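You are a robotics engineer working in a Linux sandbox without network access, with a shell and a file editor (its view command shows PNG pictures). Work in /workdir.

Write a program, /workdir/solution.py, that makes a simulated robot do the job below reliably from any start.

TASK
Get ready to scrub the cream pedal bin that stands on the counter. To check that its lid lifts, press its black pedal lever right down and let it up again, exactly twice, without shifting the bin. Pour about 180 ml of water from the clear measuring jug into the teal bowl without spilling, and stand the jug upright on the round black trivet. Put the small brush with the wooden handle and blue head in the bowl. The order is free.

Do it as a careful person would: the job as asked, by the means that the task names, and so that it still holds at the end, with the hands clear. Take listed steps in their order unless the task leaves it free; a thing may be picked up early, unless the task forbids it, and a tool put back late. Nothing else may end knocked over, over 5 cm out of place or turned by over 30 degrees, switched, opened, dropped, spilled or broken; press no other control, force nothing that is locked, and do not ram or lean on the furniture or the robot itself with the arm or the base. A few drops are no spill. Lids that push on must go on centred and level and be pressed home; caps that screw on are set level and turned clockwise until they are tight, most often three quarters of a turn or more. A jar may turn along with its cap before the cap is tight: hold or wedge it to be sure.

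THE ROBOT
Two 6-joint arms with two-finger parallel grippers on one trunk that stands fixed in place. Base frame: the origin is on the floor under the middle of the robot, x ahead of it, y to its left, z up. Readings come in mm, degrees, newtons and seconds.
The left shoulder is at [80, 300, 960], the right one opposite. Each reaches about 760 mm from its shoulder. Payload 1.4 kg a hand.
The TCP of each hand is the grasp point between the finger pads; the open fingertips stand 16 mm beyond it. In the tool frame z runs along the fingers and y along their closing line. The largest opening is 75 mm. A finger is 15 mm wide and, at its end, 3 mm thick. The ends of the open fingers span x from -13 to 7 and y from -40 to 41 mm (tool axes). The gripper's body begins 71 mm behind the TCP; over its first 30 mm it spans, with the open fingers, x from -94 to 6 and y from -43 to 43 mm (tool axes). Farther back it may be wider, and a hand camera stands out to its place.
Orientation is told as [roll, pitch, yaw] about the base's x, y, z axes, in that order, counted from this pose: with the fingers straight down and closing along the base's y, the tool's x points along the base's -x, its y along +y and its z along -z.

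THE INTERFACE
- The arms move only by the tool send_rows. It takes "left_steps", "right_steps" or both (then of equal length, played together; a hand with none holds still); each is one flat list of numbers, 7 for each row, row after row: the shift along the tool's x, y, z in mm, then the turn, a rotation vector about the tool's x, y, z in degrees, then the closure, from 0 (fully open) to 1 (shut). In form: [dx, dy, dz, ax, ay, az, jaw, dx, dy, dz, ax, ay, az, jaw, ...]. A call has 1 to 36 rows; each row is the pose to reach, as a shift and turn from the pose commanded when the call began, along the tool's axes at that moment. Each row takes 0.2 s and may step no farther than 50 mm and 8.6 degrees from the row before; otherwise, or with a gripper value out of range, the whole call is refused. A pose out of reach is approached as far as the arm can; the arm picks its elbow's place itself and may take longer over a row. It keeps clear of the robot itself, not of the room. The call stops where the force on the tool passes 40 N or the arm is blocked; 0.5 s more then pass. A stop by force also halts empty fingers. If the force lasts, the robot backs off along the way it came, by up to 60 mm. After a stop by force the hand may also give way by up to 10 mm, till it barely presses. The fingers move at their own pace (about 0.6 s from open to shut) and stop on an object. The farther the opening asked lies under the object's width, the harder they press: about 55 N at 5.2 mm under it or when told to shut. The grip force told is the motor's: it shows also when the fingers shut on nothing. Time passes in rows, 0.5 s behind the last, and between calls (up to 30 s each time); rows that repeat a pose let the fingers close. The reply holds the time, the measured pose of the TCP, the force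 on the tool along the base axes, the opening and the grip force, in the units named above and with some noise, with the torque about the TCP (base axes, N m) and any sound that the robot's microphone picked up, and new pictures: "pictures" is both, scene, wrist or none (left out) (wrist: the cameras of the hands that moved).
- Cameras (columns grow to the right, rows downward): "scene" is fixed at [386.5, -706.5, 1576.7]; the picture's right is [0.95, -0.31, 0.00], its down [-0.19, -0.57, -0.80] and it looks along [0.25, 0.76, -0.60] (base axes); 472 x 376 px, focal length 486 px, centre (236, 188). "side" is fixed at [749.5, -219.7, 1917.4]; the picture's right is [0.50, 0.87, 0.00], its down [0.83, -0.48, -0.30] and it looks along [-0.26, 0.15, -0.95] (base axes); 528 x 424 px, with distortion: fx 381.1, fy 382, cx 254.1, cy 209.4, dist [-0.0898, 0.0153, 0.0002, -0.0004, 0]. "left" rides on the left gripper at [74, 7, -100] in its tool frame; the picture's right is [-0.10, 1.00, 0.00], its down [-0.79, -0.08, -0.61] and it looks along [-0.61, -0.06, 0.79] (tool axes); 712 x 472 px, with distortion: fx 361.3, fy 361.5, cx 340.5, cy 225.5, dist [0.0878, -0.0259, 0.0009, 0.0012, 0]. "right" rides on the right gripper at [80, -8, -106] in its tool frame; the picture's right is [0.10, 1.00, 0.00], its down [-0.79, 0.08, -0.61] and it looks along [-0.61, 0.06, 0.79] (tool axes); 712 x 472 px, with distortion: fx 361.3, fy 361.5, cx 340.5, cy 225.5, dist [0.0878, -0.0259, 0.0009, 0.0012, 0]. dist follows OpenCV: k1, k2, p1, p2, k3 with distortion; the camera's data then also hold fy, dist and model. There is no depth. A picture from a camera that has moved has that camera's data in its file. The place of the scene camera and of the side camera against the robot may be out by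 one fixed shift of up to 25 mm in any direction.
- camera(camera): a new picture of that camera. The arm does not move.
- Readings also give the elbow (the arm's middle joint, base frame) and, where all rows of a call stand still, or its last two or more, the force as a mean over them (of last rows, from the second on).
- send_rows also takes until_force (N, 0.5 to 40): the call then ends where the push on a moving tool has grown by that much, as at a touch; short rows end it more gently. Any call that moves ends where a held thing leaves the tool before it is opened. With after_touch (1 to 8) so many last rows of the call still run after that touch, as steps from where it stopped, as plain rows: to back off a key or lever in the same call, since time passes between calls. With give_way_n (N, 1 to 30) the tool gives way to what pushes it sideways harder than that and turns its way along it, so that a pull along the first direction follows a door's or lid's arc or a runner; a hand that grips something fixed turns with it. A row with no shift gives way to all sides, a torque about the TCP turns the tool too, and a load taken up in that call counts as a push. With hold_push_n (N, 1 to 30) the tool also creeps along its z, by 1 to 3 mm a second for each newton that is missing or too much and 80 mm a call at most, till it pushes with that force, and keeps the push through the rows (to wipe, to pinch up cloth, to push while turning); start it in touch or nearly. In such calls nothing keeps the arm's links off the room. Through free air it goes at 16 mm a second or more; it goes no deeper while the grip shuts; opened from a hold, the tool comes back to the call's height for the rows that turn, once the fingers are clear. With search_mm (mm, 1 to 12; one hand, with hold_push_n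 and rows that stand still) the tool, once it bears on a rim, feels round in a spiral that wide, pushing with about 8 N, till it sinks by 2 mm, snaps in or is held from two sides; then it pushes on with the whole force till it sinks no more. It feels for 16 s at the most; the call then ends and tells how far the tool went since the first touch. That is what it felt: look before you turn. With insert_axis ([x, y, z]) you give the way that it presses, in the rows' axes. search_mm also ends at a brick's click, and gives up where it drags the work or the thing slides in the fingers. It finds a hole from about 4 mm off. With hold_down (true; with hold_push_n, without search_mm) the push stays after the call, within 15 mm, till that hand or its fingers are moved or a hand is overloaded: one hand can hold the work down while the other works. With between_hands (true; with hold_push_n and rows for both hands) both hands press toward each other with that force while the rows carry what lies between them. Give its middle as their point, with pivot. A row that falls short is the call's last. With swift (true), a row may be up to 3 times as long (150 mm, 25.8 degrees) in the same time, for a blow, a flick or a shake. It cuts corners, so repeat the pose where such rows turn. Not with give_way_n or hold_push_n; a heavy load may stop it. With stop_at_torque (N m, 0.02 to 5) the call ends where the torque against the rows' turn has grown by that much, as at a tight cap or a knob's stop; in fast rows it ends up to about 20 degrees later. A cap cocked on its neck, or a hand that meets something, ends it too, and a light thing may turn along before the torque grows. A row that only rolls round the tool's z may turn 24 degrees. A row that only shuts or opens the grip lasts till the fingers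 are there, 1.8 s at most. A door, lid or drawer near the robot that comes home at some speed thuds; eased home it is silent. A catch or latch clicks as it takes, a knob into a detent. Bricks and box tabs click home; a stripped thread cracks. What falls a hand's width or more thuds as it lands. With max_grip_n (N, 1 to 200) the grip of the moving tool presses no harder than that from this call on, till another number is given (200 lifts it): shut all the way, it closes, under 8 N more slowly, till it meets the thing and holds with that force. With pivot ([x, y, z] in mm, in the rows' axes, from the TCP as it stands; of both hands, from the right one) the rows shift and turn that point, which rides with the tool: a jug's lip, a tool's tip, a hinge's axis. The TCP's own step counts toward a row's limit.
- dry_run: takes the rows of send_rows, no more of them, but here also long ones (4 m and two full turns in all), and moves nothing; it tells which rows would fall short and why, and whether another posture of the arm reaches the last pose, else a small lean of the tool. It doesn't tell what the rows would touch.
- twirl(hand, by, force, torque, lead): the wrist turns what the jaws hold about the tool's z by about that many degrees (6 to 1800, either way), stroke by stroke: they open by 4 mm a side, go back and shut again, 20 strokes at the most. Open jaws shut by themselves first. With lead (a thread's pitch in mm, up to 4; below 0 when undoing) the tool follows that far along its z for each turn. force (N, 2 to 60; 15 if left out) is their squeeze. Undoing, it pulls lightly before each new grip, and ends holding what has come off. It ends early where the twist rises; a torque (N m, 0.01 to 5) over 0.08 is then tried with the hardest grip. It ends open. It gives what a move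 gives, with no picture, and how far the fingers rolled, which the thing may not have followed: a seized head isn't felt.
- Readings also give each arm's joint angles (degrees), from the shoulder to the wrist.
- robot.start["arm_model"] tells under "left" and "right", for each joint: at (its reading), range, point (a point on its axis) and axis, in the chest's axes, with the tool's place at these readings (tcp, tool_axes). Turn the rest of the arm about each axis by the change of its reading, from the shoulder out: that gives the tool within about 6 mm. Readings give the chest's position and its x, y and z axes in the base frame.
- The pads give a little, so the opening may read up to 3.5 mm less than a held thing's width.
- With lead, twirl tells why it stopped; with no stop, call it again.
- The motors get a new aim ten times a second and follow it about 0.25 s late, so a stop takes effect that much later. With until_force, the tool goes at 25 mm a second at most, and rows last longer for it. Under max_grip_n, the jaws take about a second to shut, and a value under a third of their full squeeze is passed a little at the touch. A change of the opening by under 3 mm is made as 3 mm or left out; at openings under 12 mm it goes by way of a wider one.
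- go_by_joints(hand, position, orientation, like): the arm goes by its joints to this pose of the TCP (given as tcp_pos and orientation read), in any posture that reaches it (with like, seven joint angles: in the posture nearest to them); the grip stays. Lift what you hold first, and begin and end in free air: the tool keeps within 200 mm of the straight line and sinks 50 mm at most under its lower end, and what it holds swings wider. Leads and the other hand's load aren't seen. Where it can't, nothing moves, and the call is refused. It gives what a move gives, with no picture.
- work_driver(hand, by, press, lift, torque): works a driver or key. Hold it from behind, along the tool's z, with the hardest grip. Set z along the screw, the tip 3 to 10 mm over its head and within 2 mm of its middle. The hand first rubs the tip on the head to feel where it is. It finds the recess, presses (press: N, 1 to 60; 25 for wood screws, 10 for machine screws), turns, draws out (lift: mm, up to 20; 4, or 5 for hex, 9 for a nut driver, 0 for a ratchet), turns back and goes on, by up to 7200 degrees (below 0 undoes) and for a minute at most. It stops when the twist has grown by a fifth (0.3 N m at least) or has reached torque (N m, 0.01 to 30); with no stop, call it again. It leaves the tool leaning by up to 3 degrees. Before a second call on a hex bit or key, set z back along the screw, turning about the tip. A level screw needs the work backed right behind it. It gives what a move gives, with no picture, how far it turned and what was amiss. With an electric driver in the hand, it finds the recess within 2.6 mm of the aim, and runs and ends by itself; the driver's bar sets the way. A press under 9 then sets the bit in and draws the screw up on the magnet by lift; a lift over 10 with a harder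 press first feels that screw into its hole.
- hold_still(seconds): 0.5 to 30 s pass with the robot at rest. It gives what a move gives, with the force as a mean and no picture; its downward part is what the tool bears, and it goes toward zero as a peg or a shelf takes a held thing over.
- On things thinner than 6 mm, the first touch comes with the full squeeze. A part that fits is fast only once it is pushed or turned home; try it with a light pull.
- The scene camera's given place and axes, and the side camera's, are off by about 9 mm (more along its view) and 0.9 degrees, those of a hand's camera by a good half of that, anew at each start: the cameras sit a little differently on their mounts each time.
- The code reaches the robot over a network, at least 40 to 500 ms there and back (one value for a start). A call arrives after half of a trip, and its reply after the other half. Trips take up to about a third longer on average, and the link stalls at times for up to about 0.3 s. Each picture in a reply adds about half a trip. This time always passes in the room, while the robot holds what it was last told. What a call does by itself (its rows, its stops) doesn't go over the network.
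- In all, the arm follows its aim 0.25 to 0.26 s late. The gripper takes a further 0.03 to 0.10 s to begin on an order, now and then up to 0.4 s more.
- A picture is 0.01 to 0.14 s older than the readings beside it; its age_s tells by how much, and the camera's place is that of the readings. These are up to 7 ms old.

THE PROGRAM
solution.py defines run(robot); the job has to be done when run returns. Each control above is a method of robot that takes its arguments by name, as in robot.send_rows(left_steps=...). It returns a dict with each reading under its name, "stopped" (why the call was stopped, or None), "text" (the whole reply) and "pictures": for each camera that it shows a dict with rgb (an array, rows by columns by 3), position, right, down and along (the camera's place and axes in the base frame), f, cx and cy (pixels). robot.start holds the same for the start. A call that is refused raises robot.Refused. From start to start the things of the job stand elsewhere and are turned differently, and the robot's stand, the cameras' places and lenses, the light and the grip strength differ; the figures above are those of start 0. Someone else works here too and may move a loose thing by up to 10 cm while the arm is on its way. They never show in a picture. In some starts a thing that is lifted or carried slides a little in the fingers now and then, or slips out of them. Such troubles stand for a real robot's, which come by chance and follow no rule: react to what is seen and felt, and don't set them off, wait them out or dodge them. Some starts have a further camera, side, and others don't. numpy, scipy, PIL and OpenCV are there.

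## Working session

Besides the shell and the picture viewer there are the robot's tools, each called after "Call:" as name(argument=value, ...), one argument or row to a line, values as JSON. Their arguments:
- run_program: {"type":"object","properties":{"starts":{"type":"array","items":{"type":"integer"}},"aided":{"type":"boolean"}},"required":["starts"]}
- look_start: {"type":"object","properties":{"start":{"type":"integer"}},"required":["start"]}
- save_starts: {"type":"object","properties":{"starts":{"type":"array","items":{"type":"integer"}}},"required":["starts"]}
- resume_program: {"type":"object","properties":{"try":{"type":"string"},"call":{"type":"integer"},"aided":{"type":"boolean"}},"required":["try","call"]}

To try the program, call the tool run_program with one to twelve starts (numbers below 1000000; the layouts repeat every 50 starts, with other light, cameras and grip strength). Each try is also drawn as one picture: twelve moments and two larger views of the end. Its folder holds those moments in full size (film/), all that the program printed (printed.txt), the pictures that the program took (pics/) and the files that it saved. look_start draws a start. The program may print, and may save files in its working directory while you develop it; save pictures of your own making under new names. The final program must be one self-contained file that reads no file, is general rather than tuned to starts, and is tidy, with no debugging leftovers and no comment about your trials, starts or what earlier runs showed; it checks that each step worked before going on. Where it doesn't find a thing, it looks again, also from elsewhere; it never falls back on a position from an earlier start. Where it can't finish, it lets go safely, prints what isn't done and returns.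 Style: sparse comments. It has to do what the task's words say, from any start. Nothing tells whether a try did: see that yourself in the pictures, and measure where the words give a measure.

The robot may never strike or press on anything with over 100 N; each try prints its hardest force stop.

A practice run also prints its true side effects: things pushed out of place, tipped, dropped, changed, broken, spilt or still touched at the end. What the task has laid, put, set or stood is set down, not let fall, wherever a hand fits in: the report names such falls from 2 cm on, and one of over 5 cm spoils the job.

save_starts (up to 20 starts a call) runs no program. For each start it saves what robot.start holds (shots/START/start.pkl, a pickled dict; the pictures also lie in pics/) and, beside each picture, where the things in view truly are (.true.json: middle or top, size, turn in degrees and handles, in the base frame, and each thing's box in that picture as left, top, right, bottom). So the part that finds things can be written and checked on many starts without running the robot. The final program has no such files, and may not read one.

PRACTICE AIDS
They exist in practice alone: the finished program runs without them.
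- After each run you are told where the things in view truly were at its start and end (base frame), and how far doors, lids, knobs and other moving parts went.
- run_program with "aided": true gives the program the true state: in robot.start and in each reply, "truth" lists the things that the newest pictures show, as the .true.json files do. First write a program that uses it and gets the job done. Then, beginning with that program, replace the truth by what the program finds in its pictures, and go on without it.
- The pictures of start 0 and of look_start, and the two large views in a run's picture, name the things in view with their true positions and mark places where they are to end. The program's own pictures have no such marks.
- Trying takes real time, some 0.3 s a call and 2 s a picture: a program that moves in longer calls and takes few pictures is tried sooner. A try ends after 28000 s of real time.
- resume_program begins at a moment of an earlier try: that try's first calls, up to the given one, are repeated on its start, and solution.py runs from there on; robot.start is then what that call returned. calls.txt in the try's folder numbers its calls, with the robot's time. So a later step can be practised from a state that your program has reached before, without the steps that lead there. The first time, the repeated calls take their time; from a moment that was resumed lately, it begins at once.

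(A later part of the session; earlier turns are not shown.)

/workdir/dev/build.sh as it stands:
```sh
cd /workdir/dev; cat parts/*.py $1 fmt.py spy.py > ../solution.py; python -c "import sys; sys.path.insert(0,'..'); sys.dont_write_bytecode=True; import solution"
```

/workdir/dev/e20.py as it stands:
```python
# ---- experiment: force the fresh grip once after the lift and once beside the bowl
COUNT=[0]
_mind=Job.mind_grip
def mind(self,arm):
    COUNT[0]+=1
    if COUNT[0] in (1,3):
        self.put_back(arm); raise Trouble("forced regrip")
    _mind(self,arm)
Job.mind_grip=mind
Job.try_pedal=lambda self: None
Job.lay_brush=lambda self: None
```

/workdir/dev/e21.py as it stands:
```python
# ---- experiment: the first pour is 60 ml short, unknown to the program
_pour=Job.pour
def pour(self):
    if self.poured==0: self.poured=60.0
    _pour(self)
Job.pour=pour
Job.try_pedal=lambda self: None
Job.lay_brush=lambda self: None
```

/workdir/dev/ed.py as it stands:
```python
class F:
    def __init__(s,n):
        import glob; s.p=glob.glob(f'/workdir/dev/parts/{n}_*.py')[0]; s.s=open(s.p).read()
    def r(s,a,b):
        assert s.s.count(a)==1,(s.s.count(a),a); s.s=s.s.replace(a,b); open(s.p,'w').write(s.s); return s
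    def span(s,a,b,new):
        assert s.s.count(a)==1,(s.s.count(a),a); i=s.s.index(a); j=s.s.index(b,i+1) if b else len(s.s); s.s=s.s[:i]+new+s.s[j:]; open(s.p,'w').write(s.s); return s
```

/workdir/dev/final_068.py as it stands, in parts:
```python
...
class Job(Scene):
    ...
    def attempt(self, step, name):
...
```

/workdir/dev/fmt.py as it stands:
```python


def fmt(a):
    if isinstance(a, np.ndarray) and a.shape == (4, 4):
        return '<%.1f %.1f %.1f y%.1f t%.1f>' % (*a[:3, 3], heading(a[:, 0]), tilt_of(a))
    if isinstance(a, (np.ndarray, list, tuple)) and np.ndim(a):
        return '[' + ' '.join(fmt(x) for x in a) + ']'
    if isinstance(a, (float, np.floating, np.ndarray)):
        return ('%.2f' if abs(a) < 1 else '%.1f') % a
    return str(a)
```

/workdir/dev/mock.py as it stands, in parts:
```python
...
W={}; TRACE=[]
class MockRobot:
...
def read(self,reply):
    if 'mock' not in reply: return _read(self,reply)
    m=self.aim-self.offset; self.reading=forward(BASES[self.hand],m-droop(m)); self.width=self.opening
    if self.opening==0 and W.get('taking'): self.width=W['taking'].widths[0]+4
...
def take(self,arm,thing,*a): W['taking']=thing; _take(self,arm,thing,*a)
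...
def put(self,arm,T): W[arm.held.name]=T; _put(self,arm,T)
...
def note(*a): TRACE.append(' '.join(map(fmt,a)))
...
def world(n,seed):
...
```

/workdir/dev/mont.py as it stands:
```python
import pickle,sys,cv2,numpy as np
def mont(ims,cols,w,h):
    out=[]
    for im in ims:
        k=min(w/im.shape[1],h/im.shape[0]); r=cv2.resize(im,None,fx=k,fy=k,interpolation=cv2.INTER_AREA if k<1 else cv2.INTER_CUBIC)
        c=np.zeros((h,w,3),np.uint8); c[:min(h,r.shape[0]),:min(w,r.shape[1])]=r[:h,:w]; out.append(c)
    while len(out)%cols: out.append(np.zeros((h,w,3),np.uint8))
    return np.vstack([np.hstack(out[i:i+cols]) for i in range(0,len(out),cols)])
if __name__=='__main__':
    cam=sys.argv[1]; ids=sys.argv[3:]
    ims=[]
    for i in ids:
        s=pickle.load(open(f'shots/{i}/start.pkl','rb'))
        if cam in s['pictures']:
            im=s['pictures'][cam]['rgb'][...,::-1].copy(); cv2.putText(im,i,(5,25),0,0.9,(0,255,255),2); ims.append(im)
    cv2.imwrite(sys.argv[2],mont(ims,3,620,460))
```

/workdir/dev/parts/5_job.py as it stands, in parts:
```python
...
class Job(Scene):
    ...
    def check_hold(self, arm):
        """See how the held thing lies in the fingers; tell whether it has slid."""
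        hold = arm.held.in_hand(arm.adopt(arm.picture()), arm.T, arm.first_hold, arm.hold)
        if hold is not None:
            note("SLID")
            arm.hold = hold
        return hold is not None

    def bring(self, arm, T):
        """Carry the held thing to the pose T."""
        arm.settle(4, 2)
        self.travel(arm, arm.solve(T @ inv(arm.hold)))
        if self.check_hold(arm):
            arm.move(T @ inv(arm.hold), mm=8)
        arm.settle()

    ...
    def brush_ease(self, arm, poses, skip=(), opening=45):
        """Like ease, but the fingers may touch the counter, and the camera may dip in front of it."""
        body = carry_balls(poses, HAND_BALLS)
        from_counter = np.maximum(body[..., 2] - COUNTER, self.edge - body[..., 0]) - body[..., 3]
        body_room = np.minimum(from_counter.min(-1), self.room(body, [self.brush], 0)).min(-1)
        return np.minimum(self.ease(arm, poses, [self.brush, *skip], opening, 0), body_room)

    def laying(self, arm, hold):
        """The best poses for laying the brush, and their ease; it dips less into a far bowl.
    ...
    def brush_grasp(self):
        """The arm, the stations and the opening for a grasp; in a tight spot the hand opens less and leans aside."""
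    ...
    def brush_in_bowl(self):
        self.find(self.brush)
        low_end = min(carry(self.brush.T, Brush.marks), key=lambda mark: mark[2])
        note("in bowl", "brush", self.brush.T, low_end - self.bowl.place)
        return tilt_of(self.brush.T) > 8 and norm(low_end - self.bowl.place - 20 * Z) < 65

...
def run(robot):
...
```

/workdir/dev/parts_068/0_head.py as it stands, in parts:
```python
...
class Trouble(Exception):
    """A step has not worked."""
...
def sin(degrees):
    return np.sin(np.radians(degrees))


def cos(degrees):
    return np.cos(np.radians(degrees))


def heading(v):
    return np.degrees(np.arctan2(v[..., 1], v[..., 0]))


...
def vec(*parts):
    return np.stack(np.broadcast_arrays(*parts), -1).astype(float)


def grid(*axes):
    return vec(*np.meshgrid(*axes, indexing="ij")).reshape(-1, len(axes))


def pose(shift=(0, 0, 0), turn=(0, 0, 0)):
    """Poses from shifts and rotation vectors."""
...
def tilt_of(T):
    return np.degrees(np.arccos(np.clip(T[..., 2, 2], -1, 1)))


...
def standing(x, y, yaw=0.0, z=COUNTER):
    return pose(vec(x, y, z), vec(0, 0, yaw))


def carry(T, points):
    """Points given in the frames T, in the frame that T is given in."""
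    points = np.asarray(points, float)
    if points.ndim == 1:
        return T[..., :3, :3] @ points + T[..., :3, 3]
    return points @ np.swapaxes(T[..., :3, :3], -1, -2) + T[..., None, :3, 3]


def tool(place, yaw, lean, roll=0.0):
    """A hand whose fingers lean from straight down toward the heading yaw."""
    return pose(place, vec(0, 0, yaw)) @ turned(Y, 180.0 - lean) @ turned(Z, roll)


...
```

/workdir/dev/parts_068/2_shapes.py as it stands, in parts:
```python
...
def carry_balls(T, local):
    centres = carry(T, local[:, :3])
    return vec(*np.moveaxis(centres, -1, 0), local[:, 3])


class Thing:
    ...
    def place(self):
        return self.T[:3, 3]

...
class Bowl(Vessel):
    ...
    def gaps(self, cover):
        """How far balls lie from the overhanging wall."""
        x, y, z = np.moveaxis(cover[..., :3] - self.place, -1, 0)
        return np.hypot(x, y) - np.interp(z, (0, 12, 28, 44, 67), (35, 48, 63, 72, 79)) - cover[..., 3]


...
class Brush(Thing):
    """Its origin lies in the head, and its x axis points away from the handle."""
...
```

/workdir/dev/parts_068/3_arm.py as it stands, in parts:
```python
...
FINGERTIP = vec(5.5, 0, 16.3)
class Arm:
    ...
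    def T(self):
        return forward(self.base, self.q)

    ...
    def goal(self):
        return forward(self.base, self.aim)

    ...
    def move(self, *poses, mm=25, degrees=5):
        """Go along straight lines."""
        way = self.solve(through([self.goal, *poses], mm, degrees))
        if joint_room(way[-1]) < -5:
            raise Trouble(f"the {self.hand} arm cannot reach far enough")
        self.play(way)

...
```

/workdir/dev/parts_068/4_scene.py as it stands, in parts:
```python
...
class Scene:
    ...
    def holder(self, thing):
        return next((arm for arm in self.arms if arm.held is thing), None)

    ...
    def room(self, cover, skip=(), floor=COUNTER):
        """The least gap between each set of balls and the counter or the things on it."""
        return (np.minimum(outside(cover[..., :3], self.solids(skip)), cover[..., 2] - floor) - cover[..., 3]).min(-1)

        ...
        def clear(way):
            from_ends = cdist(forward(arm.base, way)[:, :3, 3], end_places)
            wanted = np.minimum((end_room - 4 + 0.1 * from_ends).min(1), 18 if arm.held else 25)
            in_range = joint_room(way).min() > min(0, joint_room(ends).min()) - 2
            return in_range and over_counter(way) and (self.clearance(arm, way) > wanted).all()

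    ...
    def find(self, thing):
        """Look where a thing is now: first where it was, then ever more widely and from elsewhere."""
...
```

View /workdir/runs/069_start733/film.png

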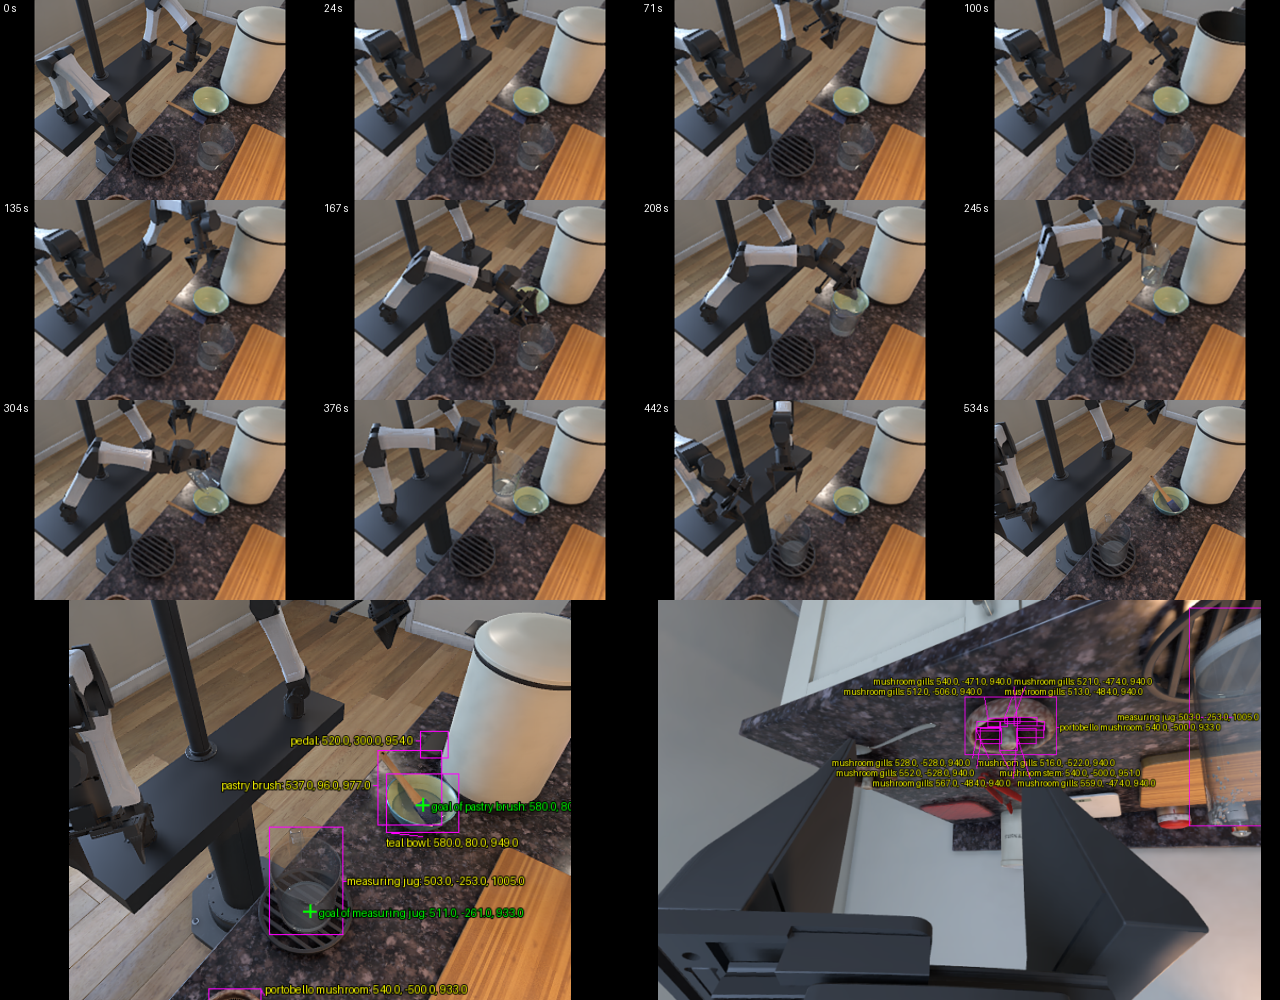

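```bash
cd /workdir && python - <<'E'
import sys; sys.path.insert(0,'dev')
from ed import F
f=F(5)
f.span('''    def brush_grasp(self):''','''    def brush_in_bowl(self):''','''    def brush_grasp(self, onward):
        """The arm, the stations and the opening for a grasp that suits the move onward, or None.

        In a tight spot the hand opens less and leans aside.
        """
        roll = heading(self.brush.T[2, [2, 1]])
        for opening, asides, least in ((45, [0], 0), (30, [0, -12, 12], -4)):
            options = []
            for (along, yaw, lean), aside, arm in product(Brush.GRASPS, asides, self.arms):
                way = Brush.stations(along, yaw, lean)
                stations = Brush.rolled(aside - roll) @ way
                ease = self.brush_ease(arm, self.brush.T @ stations, opening=opening)
                if ease >= least:
                    ease = min(ease, onward(arm, inv(way[-1]))[1])
                if ease >= least:
                    merit = min(ease, 22) - 0.15 * lean - 0.006 * (along + 128) ** 2 - 0.5 * abs(aside)
                    options.append((merit, arm, stations, opening))
            if options:
                return max(options, key=lambda option: option[0])[1:]
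        return None

    def take_brush(self, grasp, height):
        if grasp is None:
            raise Trouble("the brush is out of reach")
        arm, stations, opening = grasp
        note("take_brush", arm.hand, opening, self.brush_ease(arm, self.brush.T @ stations, opening=opening), carry(stations[-1], FINGERTIP)[0], 180 - tilt_of(stations[-1]), stations[-1][2, 1], stations[-1][1, 1])
        self.take(arm, self.brush, stations, opening)

        # The head may lie under the bowl's rim, so it swings out as it rises.
        x, y, swing = grid((-30, -15, 0, 15, 30), (-30, -15, 0, 15, 30), (-14, -7, 0, 7, 14)).T[..., None]
        share, pivot = vec(0.3, 0.7, 1, 1), arm.goal[:3, 3]
        lifts = pose(vec(x * share, y * share, np.minimum((10, 25, 50, 95), height)), vec(0, 0, swing * share))
        hands = pose(pivot) @ lifts @ pose(-pivot) @ arm.goal
        from_bowl = self.bowl.gaps(carry_balls(hands @ arm.hold, Brush.skin)).min((1, 2))
        merit = np.minimum(np.minimum(self.brush_ease(arm, hands, [self.bowl]), from_bowl), 14)
        arm.move(*hands[(merit - 0.03 * norm(np.c_[x, y, swing], axis=1)).argmax()], mm=6, degrees=2)
        note("lift", merit.max())
        self.brush.T = pose(-height * Z) @ arm.goal @ arm.hold
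        self.check_hold(arm)

    def turn_brush(self):
        """Set the brush down on a free spot, lying so that a hand can take it from there to the bowl."""
        x, y, yaw = grid((65, 80, 95, 110), np.arange(-150, 101, 25), np.arange(-120, 121, 10)).T
        rests = standing(self.edge + x, self.bowl.place[1] + y, yaw) @ pose(-Brush.MIDDLE)
        skins = carry_balls(rests, Brush.skin)
        rests = rests[(self.room(skins, [self.brush], 0) > 12) & (skins[..., 0].min(1) > self.edge + 10)]
        ease_after = np.full(len(rests), -np.inf)
        for lean, arm in product(range(30, 61, 5), self.arms):
            way = Brush.stations(-135, 0, lean)
            ease = np.minimum(self.brush_ease(arm, rests[:, None] @ way), self.laying(arm, inv(way[-1]))[1])
            ease_after = np.maximum(ease_after, ease)
        poses = pose((35 * Z, 0 * Z)) @ rests[:, None]

        def setting(arm, hold):
            ease = np.minimum(self.brush_ease(arm, poses @ inv(hold)), ease_after)
            return poses[ease.argmax()], ease.max()

        self.take_brush(self.brush_grasp(setting), 35)
        arm = self.holder(self.brush)
        (above, rest), _ = setting(arm, arm.hold)
        note("turn", rest, _, self.edge)
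        self.bring(arm, above)
        self.put(arm, rest)
        self.find(self.brush)

''')
f.span('''        if not self.holder(brush) and self.brush_in_bowl():''','''        poses, ease = self.laying(arm, arm.hold)''','''        if not self.holder(brush):
            if self.brush_in_bowl():
                return
            grasp = self.brush_grasp(self.laying)
            if grasp is None:
                self.turn_brush()
                grasp = self.brush_grasp(self.laying)
            self.take_brush(grasp, 95)
        arm = self.holder(brush)
''')
F(0).r('''from functools import cached_property, lru_cache
''','''from functools import cached_property, lru_cache
from itertools import product
''')
F(2).r('''    def body(self, eye):
        return []

    def details(self, eye):
        return [np.split''','''    # Place on the handle, yaw and lean of a hand. Over the head it stays steep, or the bristles blind its camera.
    GRASPS = np.r_[grid((-162, -150, -135, -115, -90, -65), 0, range(0, 61, 5)),
                   grid((-162, -150, -135, -115, -90, -65), 180, range(0, 46, 5))]

    def body(self, eye):
        return []

    def details(self, eye):
        return [np.split''').r('''
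    # Place on the handle, yaw''','''    # Place on the handle, yaw''').r('''    @staticmethod
    def rolled(degrees):''','''    @staticmethod
    def stations(along, yaw, lean):
        """The poses of a hand on its way to a grasp."""
        grasp = tool((along, 0, -2), yaw, lean) @ pose(-FINGERTIP)
        return pose(grid(0, 0, (35, 15, 0))) @ grasp @ pose(grid(0, 0, (-45, -15, 0)))

    @staticmethod
    def rolled(degrees):''')
E
grep -n "HOLE_AND_NECK = " -A8 dev/parts/2_shapes.py; time python dev/mock.py "[42,45,24,3,30]" "[0]" v | grep  "take_brush\|^turn\|^lay\|TROUBLE\|^lift\|^[0-9]" | cut -c1-200
```

```text
328:    HOLE_AND_NECK = lines(ring(3.9, 10.1, 10) - 168.8 * X,
329-                          line(vec(-30.5, (-10, -4, 4, 10), (9.7, 10.5, 10.5, 9.7)), 2))
330-    # Place on the handle, yaw and lean of a hand. Over the head it stays steep, or the bristles blind its camera.
331-    GRASPS = np.r_[grid((-162, -150, -135, -115, -90, -65), 0, range(0, 61, 5)),
332-                   grid((-162, -150, -135, -115, -90, -65), 180, range(0, 46, 5))]
333-
334-    def body(self, eye):
335-        return []
336-
42 0  ['lay <648.0 19.6 958.1 y-30.0 t14.0> 8.7', 'take_brush left 45 14.2 -135.0 45.0 0.00 1', 'take_brush right 45 17.7 -135.0 45.0 0.00 ', 'take_jug right 68.0 -1.0 17.7 7.7', 'take_jug right 73.0 
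take_brush right 45 17.7 -135.0 45.0 0.00 -1.0
lift 14.0
turn <517.8 -142.9 915.0 y-80.0 t0.0> 6.8 440.0
TROUBLE the right arm cannot reach far enough
take_brush left 45 14.2 -135.0 45.0 0.00 1.0
lift 14.0
lay <648.0 19.6 958.1 y-30.0 t14.0> 8.7
45 0  ['lay <598.0 -30.4 958.1 y-30.0 t14.0> 11.3', 'take_brush left 45 15.7 -135.0 45.0 0.00 1', 'take_brush right 45 18.6 -115.0 25.0 0.00 ', 'take_jug right 68.0 -1.0 17.7 7.7', 'take_jug right 73.
take_brush right 45 18.6 -115.0 25.0 0.00 -1.00
lift 14.0
turn <467.8 -217.9 915.0 y-80.0 t0.0> 11.3 390.0
TROUBLE the right arm cannot reach far enough
take_brush left 45 15.7 -135.0 45.0 0.00 1.0
lift 14.0
lay <598.0 -30.4 958.1 y-30.0 t14.0> 11.3
24 0  ['lay <598.0 -30.4 958.1 y-30.0 t14.0> 11.3', 'take_brush left 45 16.1 -135.0 45.0 0.00 1', 'take_jug right 68.0 -1.0 17.7 7.7', 'take_jug right 73.0 -1.0 11.2 2.0', 'take_jug right 78.0 -1.0 5.
take_brush left 45 16.1 -135.0 45.0 0.00 1.0
lift 14.0
lay <598.0 -30.4 958.1 y-30.0 t14.0> 11.3
3 0  ['lay <648.6 19.2 948.0 y-30.0 t19.3> 42.5', 'take_brush left 45 47.0 -135.0 55.0 0.00 1', 'take_jug right 68.0 -1.0 17.7 7.7', 'take_jug right 73.0 -1.0 11.2 2.0', 'take_jug right 78.0 -1.0 5.1 
take_brush left 45 47.0 -135.0 55.0 0.00 1.0
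lift 14.0
lay <648.6 19.2 948.0 y-30.0 t19.3> 42.5
30 0  ['lay <700.2 -12.6 948.0 y20.0 t19.3> 29.0', 'take_brush right 45 40.4 -150.0 60.0 0.00 ', 'take_jug right 68.0 -1.0 1.8 -25.4', 'take_jug right 73.0 -1.0 11.2 2.0', 'take_jug right 78.0 -1.0 5.
take_brush right 45 40.4 -150.0 60.0 0.00 1.0
lift 14.0
lay <700.2 -12.6 948.0 y20.0 t19.3> 29.0
real	0m15.361s
user	0m15.304s
sys	0m0.235s
```

```bash
cd /workdir && cmp solution.py dev/final_068.py && echo "solution.py is final_068"; diff -r dev/parts dev/parts_068 | grep -c '^[<>]'; sed -n '/def brush_ease/,/def recover/p' dev/parts/5_job.py
```

```text
solution.py is final_068
89
    def brush_ease(self, arm, poses, skip=(), opening=45):
        """Like ease, but the fingers may touch the counter, and the camera may dip in front of it."""
        body = carry_balls(poses, HAND_BALLS)
        from_counter = np.maximum(body[..., 2] - COUNTER, self.edge - body[..., 0]) - body[..., 3]
        body_room = np.minimum(from_counter.min(-1), self.room(body, [self.brush], 0)).min(-1)
        return np.minimum(self.ease(arm, poses, [self.brush, *skip], opening, 0), body_room)

    def laying(self, arm, hold):
        """The best poses for laying the brush, and their ease; it dips less into a far bowl.

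        It lies level over the bowl, then with its tip low on the far side and its handle on the rim.
        """
        yaw, dip = grid(np.arange(-180, 180, 10), (19.3, 14, 9)).T
        dips = dip[:, None] * vec(0, 1, 1)
        tips = pose(vec((50, 47, 47), 0, vec(96, 82.6, 67.6) - 124.4 * sin(dips) / cos(dips)), vec(0, dips, 0))
        poses = standing(*self.bowl.place[:2], yaw[:, None]) @ tips @ pose(-Brush.TIP)
        ease = self.brush_ease(arm, poses @ inv(hold), [self.bowl])
        ease = np.where(dip < dip.max(), np.minimum(ease, dip - 7 + 0.1 * ease), ease)
        return poses[ease.argmax()], ease.max()

    def brush_grasp(self, onward):
        """The arm, the stations and the opening for a grasp that suits the move onward, or None.

        In a tight spot the hand opens less and leans aside.
        """
        roll = heading(self.brush.T[2, [2, 1]])
        for opening, asides, least in ((45, [0], 0), (30, [0, -12, 12], -4)):
            options = []
            for (along, yaw, lean), aside, arm in product(Brush.GRASPS, asides, self.arms):
                way = Brush.stations(along, yaw, lean)
                stations = Brush.rolled(aside - roll) @ way
                ease = self.brush_ease(arm, self.brush.T @ stations, opening=opening)
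                if ease >= least:
                    ease = min(ease, onward(arm, inv(way[-1]))[1])
                if ease >= least:
                    merit = min(ease, 22) - 0.15 * lean - 0.006 * (along + 128) ** 2 - 0.5 * abs(aside)
                    options.append((merit, arm, stations, opening))
            if options:
                return max(options, key=lambda option: option[0])[1:]
        return None

    def take_brush(self, grasp, height):
        if grasp is None:
            raise Trouble("the brush is out of reach")
        arm, stations, opening = grasp
        note("take_brush", arm.hand, opening, self.brush_ease(arm, self.brush.T @ stations, opening=opening), carry(stations[-1], FINGERTIP)[0], 180 - tilt_of(stations[-1]), stations[-1][2, 1], stations[-1][1, 1])
        self.take(arm, self.brush, stations, opening)

        # The head may lie under the bowl's rim, so it swings out as it rises.
        x, y, swing = grid((-30, -15, 0, 15, 30), (-30, -15, 0, 15, 30), (-14, -7, 0, 7, 14)).T[..., None]
        share, pivot = vec(0.3, 0.7, 1, 1), arm.goal[:3, 3]
        lifts = pose(vec(x * share, y * share, np.minimum((10, 25, 50, 95), height)), vec(0, 0, swing * share))
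        hands = pose(pivot) @ lifts @ pose(-pivot) @ arm.goal
        from_bowl = self.bowl.gaps(carry_balls(hands @ arm.hold, Brush.skin)).min((1, 2))
        merit = np.minimum(np.minimum(self.brush_ease(arm, hands, [self.bowl]), from_bowl), 14)
        arm.move(*hands[(merit - 0.03 * norm(np.c_[x, y, swing], axis=1)).argmax()], mm=6, degrees=2)
        note("lift", merit.max())
        self.brush.T = pose(-height * Z) @ arm.goal @ arm.hold
        self.check_hold(arm)

    def turn_brush(self):
        """Set the brush down on a free spot, lying so that a hand can take it from there to the bowl."""
        x, y, yaw = grid((65, 80, 95, 110), np.arange(-150, 101, 25), np.arange(-120, 121, 10)).T
        rests = standing(self.edge + x, self.bowl.place[1] + y, yaw) @ pose(-Brush.MIDDLE)
        skins = carry_balls(rests, Brush.skin)
        rests = rests[(self.room(skins, [self.brush], 0) > 12) & (skins[..., 0].min(1) > self.edge + 10)]
        ease_after = np.full(len(rests), -np.inf)
        for lean, arm in product(range(30, 61, 5), self.arms):
            way = Brush.stations(-135, 0, lean)
            ease = np.minimum(self.brush_ease(arm, rests[:, None] @ way), self.laying(arm, inv(way[-1]))[1])
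            ease_after = np.maximum(ease_after, ease)
        poses = pose((35 * Z, 0 * Z)) @ rests[:, None]

        def setting(arm, hold):
            ease = np.minimum(self.brush_ease(arm, poses @ inv(hold)), ease_after)
            return poses[ease.argmax()], ease.max()

        self.take_brush(self.brush_grasp(setting), 35)
        arm = self.holder(self.brush)
        (above, rest), _ = setting(arm, arm.hold)
        note("turn", rest, _, self.edge)
        self.bring(arm, above)
        self.put(arm, rest)
        self.find(self.brush)

    def brush_in_bowl(self):
        self.find(self.brush)
        low_end = min(carry(self.brush.T, Brush.marks), key=lambda mark: mark[2])
        note("in bowl", "brush", self.brush.T, low_end - self.bowl.place)
        return tilt_of(self.brush.T) > 8 and norm(low_end - self.bowl.place - 20 * Z) < 65

    def lay_brush(self):
        brush, bowl = self.brush, self.bowl
        self.find(bowl)
        if not self.holder(brush):
            if self.brush_in_bowl():
                return
            grasp = self.brush_grasp(self.laying)
            if grasp is None:
                self.turn_brush()
                grasp = self.brush_grasp(self.laying)
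            self.take_brush(grasp, 95)
        arm = self.holder(brush)
        poses, ease = self.laying(arm, arm.hold)
        note("lay", poses[-1], ease)
        if ease < -4:
            self.put_back(arm)
            raise Trouble("the bowl is out of reach")
        self.bring(arm, poses[0])
        expected, bowl.T = bowl.place, self.confirm(bowl, self.look(arm))
        self.put(arm, pose((bowl.place - expected) * vec(1, 1, 0)) @ poses[-1])
        if not self.brush_in_bowl():
            raise Trouble("the brush has not stayed in the bowl")

    def recover(self):
```

```bash
cd /workdir && python - <<'E'
import sys; sys.path.insert(0,'dev')
from ed import F
f=F(5)
f.r('''    def brush_grasp(self, onward):
        """The arm, the stations and the opening for a grasp that suits the move onward, or None.
''','''    def laying_ease(self, arm, way):
        return self.laying(arm, inv(way[-1]))[1]

    def brush_grasp(self, onward_ease):
        """The arm, the stations and the opening for a grasp that suits the next move, or None.
''')
f.r("ease = min(ease, onward(arm, inv(way[-1]))[1])","ease = min(ease, onward_ease(arm, way).max())")
f.span('''        rests = rests[(self.room(skins''','''    def brush_in_bowl(self):''','''        room = np.minimum(self.room(skins, [self.brush], 0), skins[..., 0].min(1) - self.edge) - 8
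        ways = [Brush.stations(-135, 0, lean) for lean in range(30, 61, 5)]
        ease_after = np.max([np.minimum(self.brush_ease(arm, rests[:, None] @ way), self.laying_ease(arm, way) + 4)
                             for arm, way in product(self.arms, ways)], 0)

        def setting_ease(arm, way):
            hands = rests[:, None] @ np.array([*way, pose(35 * Z) @ way[-1]])
            eases = np.array([self.brush_ease(arm, hands), ease_after, room])
            return eases.min(0) + 0.03 * (np.minimum(eases, 40) - 40).sum(0)

        grasp = self.brush_grasp(setting_ease)
        self.take_brush(grasp, 35)
        arm, stations, _ = grasp
        rest = rests[setting_ease(arm, stations).argmax()]
        note("turn", rest, setting_ease(arm, stations).max(), self.edge, *[e[setting_ease(arm, stations).argmax()] for e in (room, ease_after)])
        self.bring(arm, pose(35 * Z) @ rest)
        self.put(arm, rest)
        self.find(self.brush)

''')
f.s=f.s.replace("self.brush_grasp(self.laying)","self.brush_grasp(self.laying_ease)"); open(f.p,'w').write(f.s)
E
time python dev/mock.py "[42,45]" "[0]" v | grep  "^take_brush\|^turn\|^lay\|^TROUBLE\|^lift\|^route" | tail -32 | cut -c1-200
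cat > dev/mock5.py <<'E'
import sys
A=sys.argv; sys.argv=['x']; __name__='m'
exec(open('/workdir/dev/mock.py').read())
C=dict(jug=Jug,bowl=Bowl,trivet=Trivet,brush=Brush,bin=Bin)
sol=lambda k,T:np.array([(*carry(T,(x,y,0))[:2],rad) for x,y,rad,h in C[k].solids])
bad=turns=0
for seed in eval(A[1]):
    r=np.random.default_rng(seed); n=int(r.choice(eval(A[2]))); world(n,0); b=W['bowl'][:3,3]
    name='brush' if A[3]!='any' else r.choice(['brush','bowl','trivet'])
    oth=np.concatenate([sol(k,W[k])*(vec(1,1,.7) if {k,name}=={'bowl','brush'} else 1) for k in C if k!=name])
    for i in range(9999):
        a=r.uniform(0,360); d=r.uniform(40,100)*vec(cos(a),sin(a),0); T=pose(d)@W[name]
        if A[3]=='spin': T=T@pose(Brush.MIDDLE,r.uniform(-180,180)*Z)@pose(-Brush.MIDDLE)
        s=sol(name,T)
        if (cdist(s[:,:2],oth[:,:2])-s[:,2:]-oth[:,2]).min()>0 and (s[:,0]-s[:,2]).min()>b[0]-(200 if name=='brush' else 180) and (s[:,0]+s[:,2]).max()<b[0]+185: W[name]=T; break
    TRACE.clear(); out=[]; _print=print; print=lambda *a:a[0].startswith('About') or out.append(a[0])
    try: run(MockRobot(n))
    except Exception: out.append(traceback.format_exc()[-600:])
    print=_print
    tr={l for l in TRACE if l.startswith('TROUBLE')}; bad+=bool(out); k=sum(l.startswith('turn') for l in TRACE); turns+=k>0
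    if out or tr or len(A)>4: print(seed,n,b[:2].astype(int),name,d[:2].astype(int),round(heading(T[:,0])),'turns',k,*[l[11:40] for l in TRACE if l.startswith('take_brush')][:2],*(out[:1] or tr),flush=True)
print('bad',bad,'turned',turns)
E
(python dev/mock5.py "range(30)" "[42,45]" any > /tmp/m1.txt & python dev/mock5.py "range(100,130)" "range(50)" spin > /tmp/m2.txt; wait); cat /tmp/m1.txt /tmp/m2.txt
```

```text
route right 0 [41.9 85.9] 2
route right 0 [85.9 49.6] 2
route left 0 [63.6 56.5] 2
route right 0 [33.5 37.0] 2
route right 0 [37.0 34.0] 2
route left 0 [56.5 80.0] 2
route left 0 [80.0 73.3] 2
route right 0 [55.2 41.2] 2
route left 0 [41.2 52.6] 2
route left 0 [52.6 85.7] 2
route left 0 [85.7 41.9] 2
route right 7 [65.9 40.8] 5
route right 0 [40.8 38.0] 2
route right 0 [38.0 33.8] 2
take_brush right 45 17.6 -150.0 45.0 0.00 -1.0
route right 0 [33.8 38.3] 2
lift 14.0
turn <467.8 -192.9 915.0 y-80.0 t0.0> 11.6 390.0 39.5 14.2
route left 7 [41.9 136.6] 4
route right 1 [29.3 34.6] 3
route right 0 [22.5 61.4] 2
route right 0 [61.4 122.4] 2
take_brush left 45 14.2 -135.0 45.0 0.00 1.0
route right 0 [122.4 136.6] 2
route left 4 [136.6 18.8] 4
lift 14.0
lay <598.0 -30.4 958.1 y-30.0 t14.0> 11.3
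route left 0 [57.6 29.0] 2
route left 0 [53.6 69.9] 2
route right 1 [136.6 35.0] 3
route left 0 [34.9 136.6] 2
route right 1 [46.6 136.6] 3
6 42 [630  30] bowl [-34  51] 0 turns 0 Not done: putting the brush in the bowl (the brush is out of reach)
11 42 [630  30] brush [20 70] 158 turns 2 right 30 2.0 -115.0 46.2 0.21 right 30 2.0 -115.0 45.0 -0.0 TROUBLE the right arm cannot reach far enough TROUBLE the bowl is out of reach
16 45 [580 -20] bowl [-41  19] 0 turns 0 Not done: putting the brush in the bowl (the brush is out of reach)
bad 2 turned 26
103 27 [480 -20] brush [ 8 50] 130 turns 0 Not done: putting the brush in the bowl (the brush is out of reach)
109 27 [480 -20] brush [ 56 -12] -173 turns 0 Not done: putting the brush in the bowl (the brush is out of reach)
119 21 [630  30] brush [73  7] 172 turns 0 Not done: putting the brush in the bowl (the brush is out of reach)
121 13 [630 -20] brush [ 14 -49] 158 turns 0 Not done: putting the brush in the bowl (the brush is out of reach)
123 0 [630 -20] brush [-53  -6] -120 turns 0 Not done: putting the brush in the bowl (the brush is out of reach)
126 15 [630  30] brush [ 41 -15] 172 turns 0 Not done: putting the brush in the bowl (the brush is out of reach)
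bad 6 turned 3
real	0m15.922s
user	0m15.339s
sys	0m0.615s
```

```bash
cd /workdir && python - <<'E'
import sys; sys.path.insert(0,'dev')
from ed import F
f=F(5)
f.r("grid((65, 80, 95, 110), np.arange(-150, 101, 25), np.arange(-120, 121, 10)).T","grid((48, 64, 80, 100, 125, 150), np.arange(-200, 151, 25), np.arange(-130, 131, 10)).T")
f.r('''        ways = [Brush.stations(-135, 0, lean) for lean in range(30, 61, 5)]
''','''        roomiest = room > min(0, room.max()) - 4
        rests, room = rests[roomiest], room[roomiest]
        ways = [Brush.stations(-135, 0, lean) for lean in (15, 25, 35, 45, 55)]
''')
E
time python dev/mock.py "[42,45]" "[0]" v | grep  "^take_brush\|^turn\|^lay\|^TROUBLE\|^lift" | tail -32 | cut -c1-200
(python dev/mock5.py "range(30)" "[42,45]" any > /tmp/m1.txt & python dev/mock5.py "range(100,130)" "range(50)" spin > /tmp/m2.txt; wait); cat /tmp/m1.txt /tmp/m2.txt; head -8 dev/lib.py
```

```text
take_brush right 45 31.1 -135.0 40.0 0.00 -1.0
lift 14.0
turn <488.0 -144.0 915.0 y-90.0 t0.0> 10.8 440.0 27.0 12.7
take_brush left 45 13.0 -135.0 45.0 0.00 1.0
lift 14.0
lay <648.0 19.6 958.1 y-30.0 t14.0> 8.7
take_brush right 45 13.7 -135.0 30.0 0.00 -1.0
lift 14.0
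turn <438.0 -169.0 915.0 y-90.0 t0.0> 13.5 390.0 27.0 15.3
take_brush left 45 15.9 -135.0 45.0 0.00 1.0
lift 14.0
lay <598.0 -30.4 958.1 y-30.0 t14.0> 11.3
1 42 [630  30] bowl [ 46 -14] 0 turns 0 Not done: putting the brush in the bowl (the brush is out of reach)
bad 1 turned 27
103 27 [480 -20] brush [ 8 50] 130 turns 0 Not done: putting the brush in the bowl (the brush is out of reach)
109 27 [480 -20] brush [ 56 -12] -173 turns 0 Not done: putting the brush in the bowl (the brush is out of reach)
119 21 [630  30] brush [73  7] 172 turns 0 Not done: putting the brush in the bowl (the brush is out of reach)
126 15 [630  30] brush [ 41 -15] 172 turns 0 Not done: putting the brush in the bowl (the brush is out of reach)
bad 4 turned 5
import glob,pickle,sys,time
for _f in sorted(glob.glob('/workdir/dev/parts/*.py')): exec(compile(open(_f).read(),_f,'exec'))
from mont import mont
exec(open('/workdir/dev/fmt.py').read())
QUIET=[False]
def note(*a):
    if not QUIET[0]: print(*map(fmt,a))
np.set_printoptions(precision=1,suppress=True,linewidth=200)
real	0m9.429s
user	0m9.411s
sys	0m0.208s
```

```bash
cd /workdir; cat > dev/e22.py <<'E'


def run(robot):
    job = Job(robot)
    if job.attempt(job.survey, "any of the job"):
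        job.attempt(job.stand_jug, "standing the jug on the trivet")
        job.attempt(job.lay_brush, "putting the brush in the bowl")
    job.attempt(job.finish, "clearing the hands")
    raise SystemError("experiment only")
E
sh dev/build.sh e22.py; tail -5 dev/e21.py; tail -5 dev/e20.py
```

```text
    if self.poured==0: self.poured=60.0
    _pour(self)
Job.pour=pour
Job.try_pedal=lambda self: None
Job.lay_brush=lambda self: None
        self.put_back(arm); raise Trouble("forced regrip")
    _mind(self,arm)
Job.mind_grip=mind
Job.try_pedal=lambda self: None
Job.lay_brush=lambda self: None
```

```bash
cd /workdir && sh dev/build.sh && tail -3 solution.py | cut -c1-80
```

```text
    finally:
        pickle.dump(([dict({k: x for k, x in v.__dict__.items() if k not in ('ar
        note('cpu', round(time.process_time() - t), 'time', LOG[-1][2].get('t'))
```

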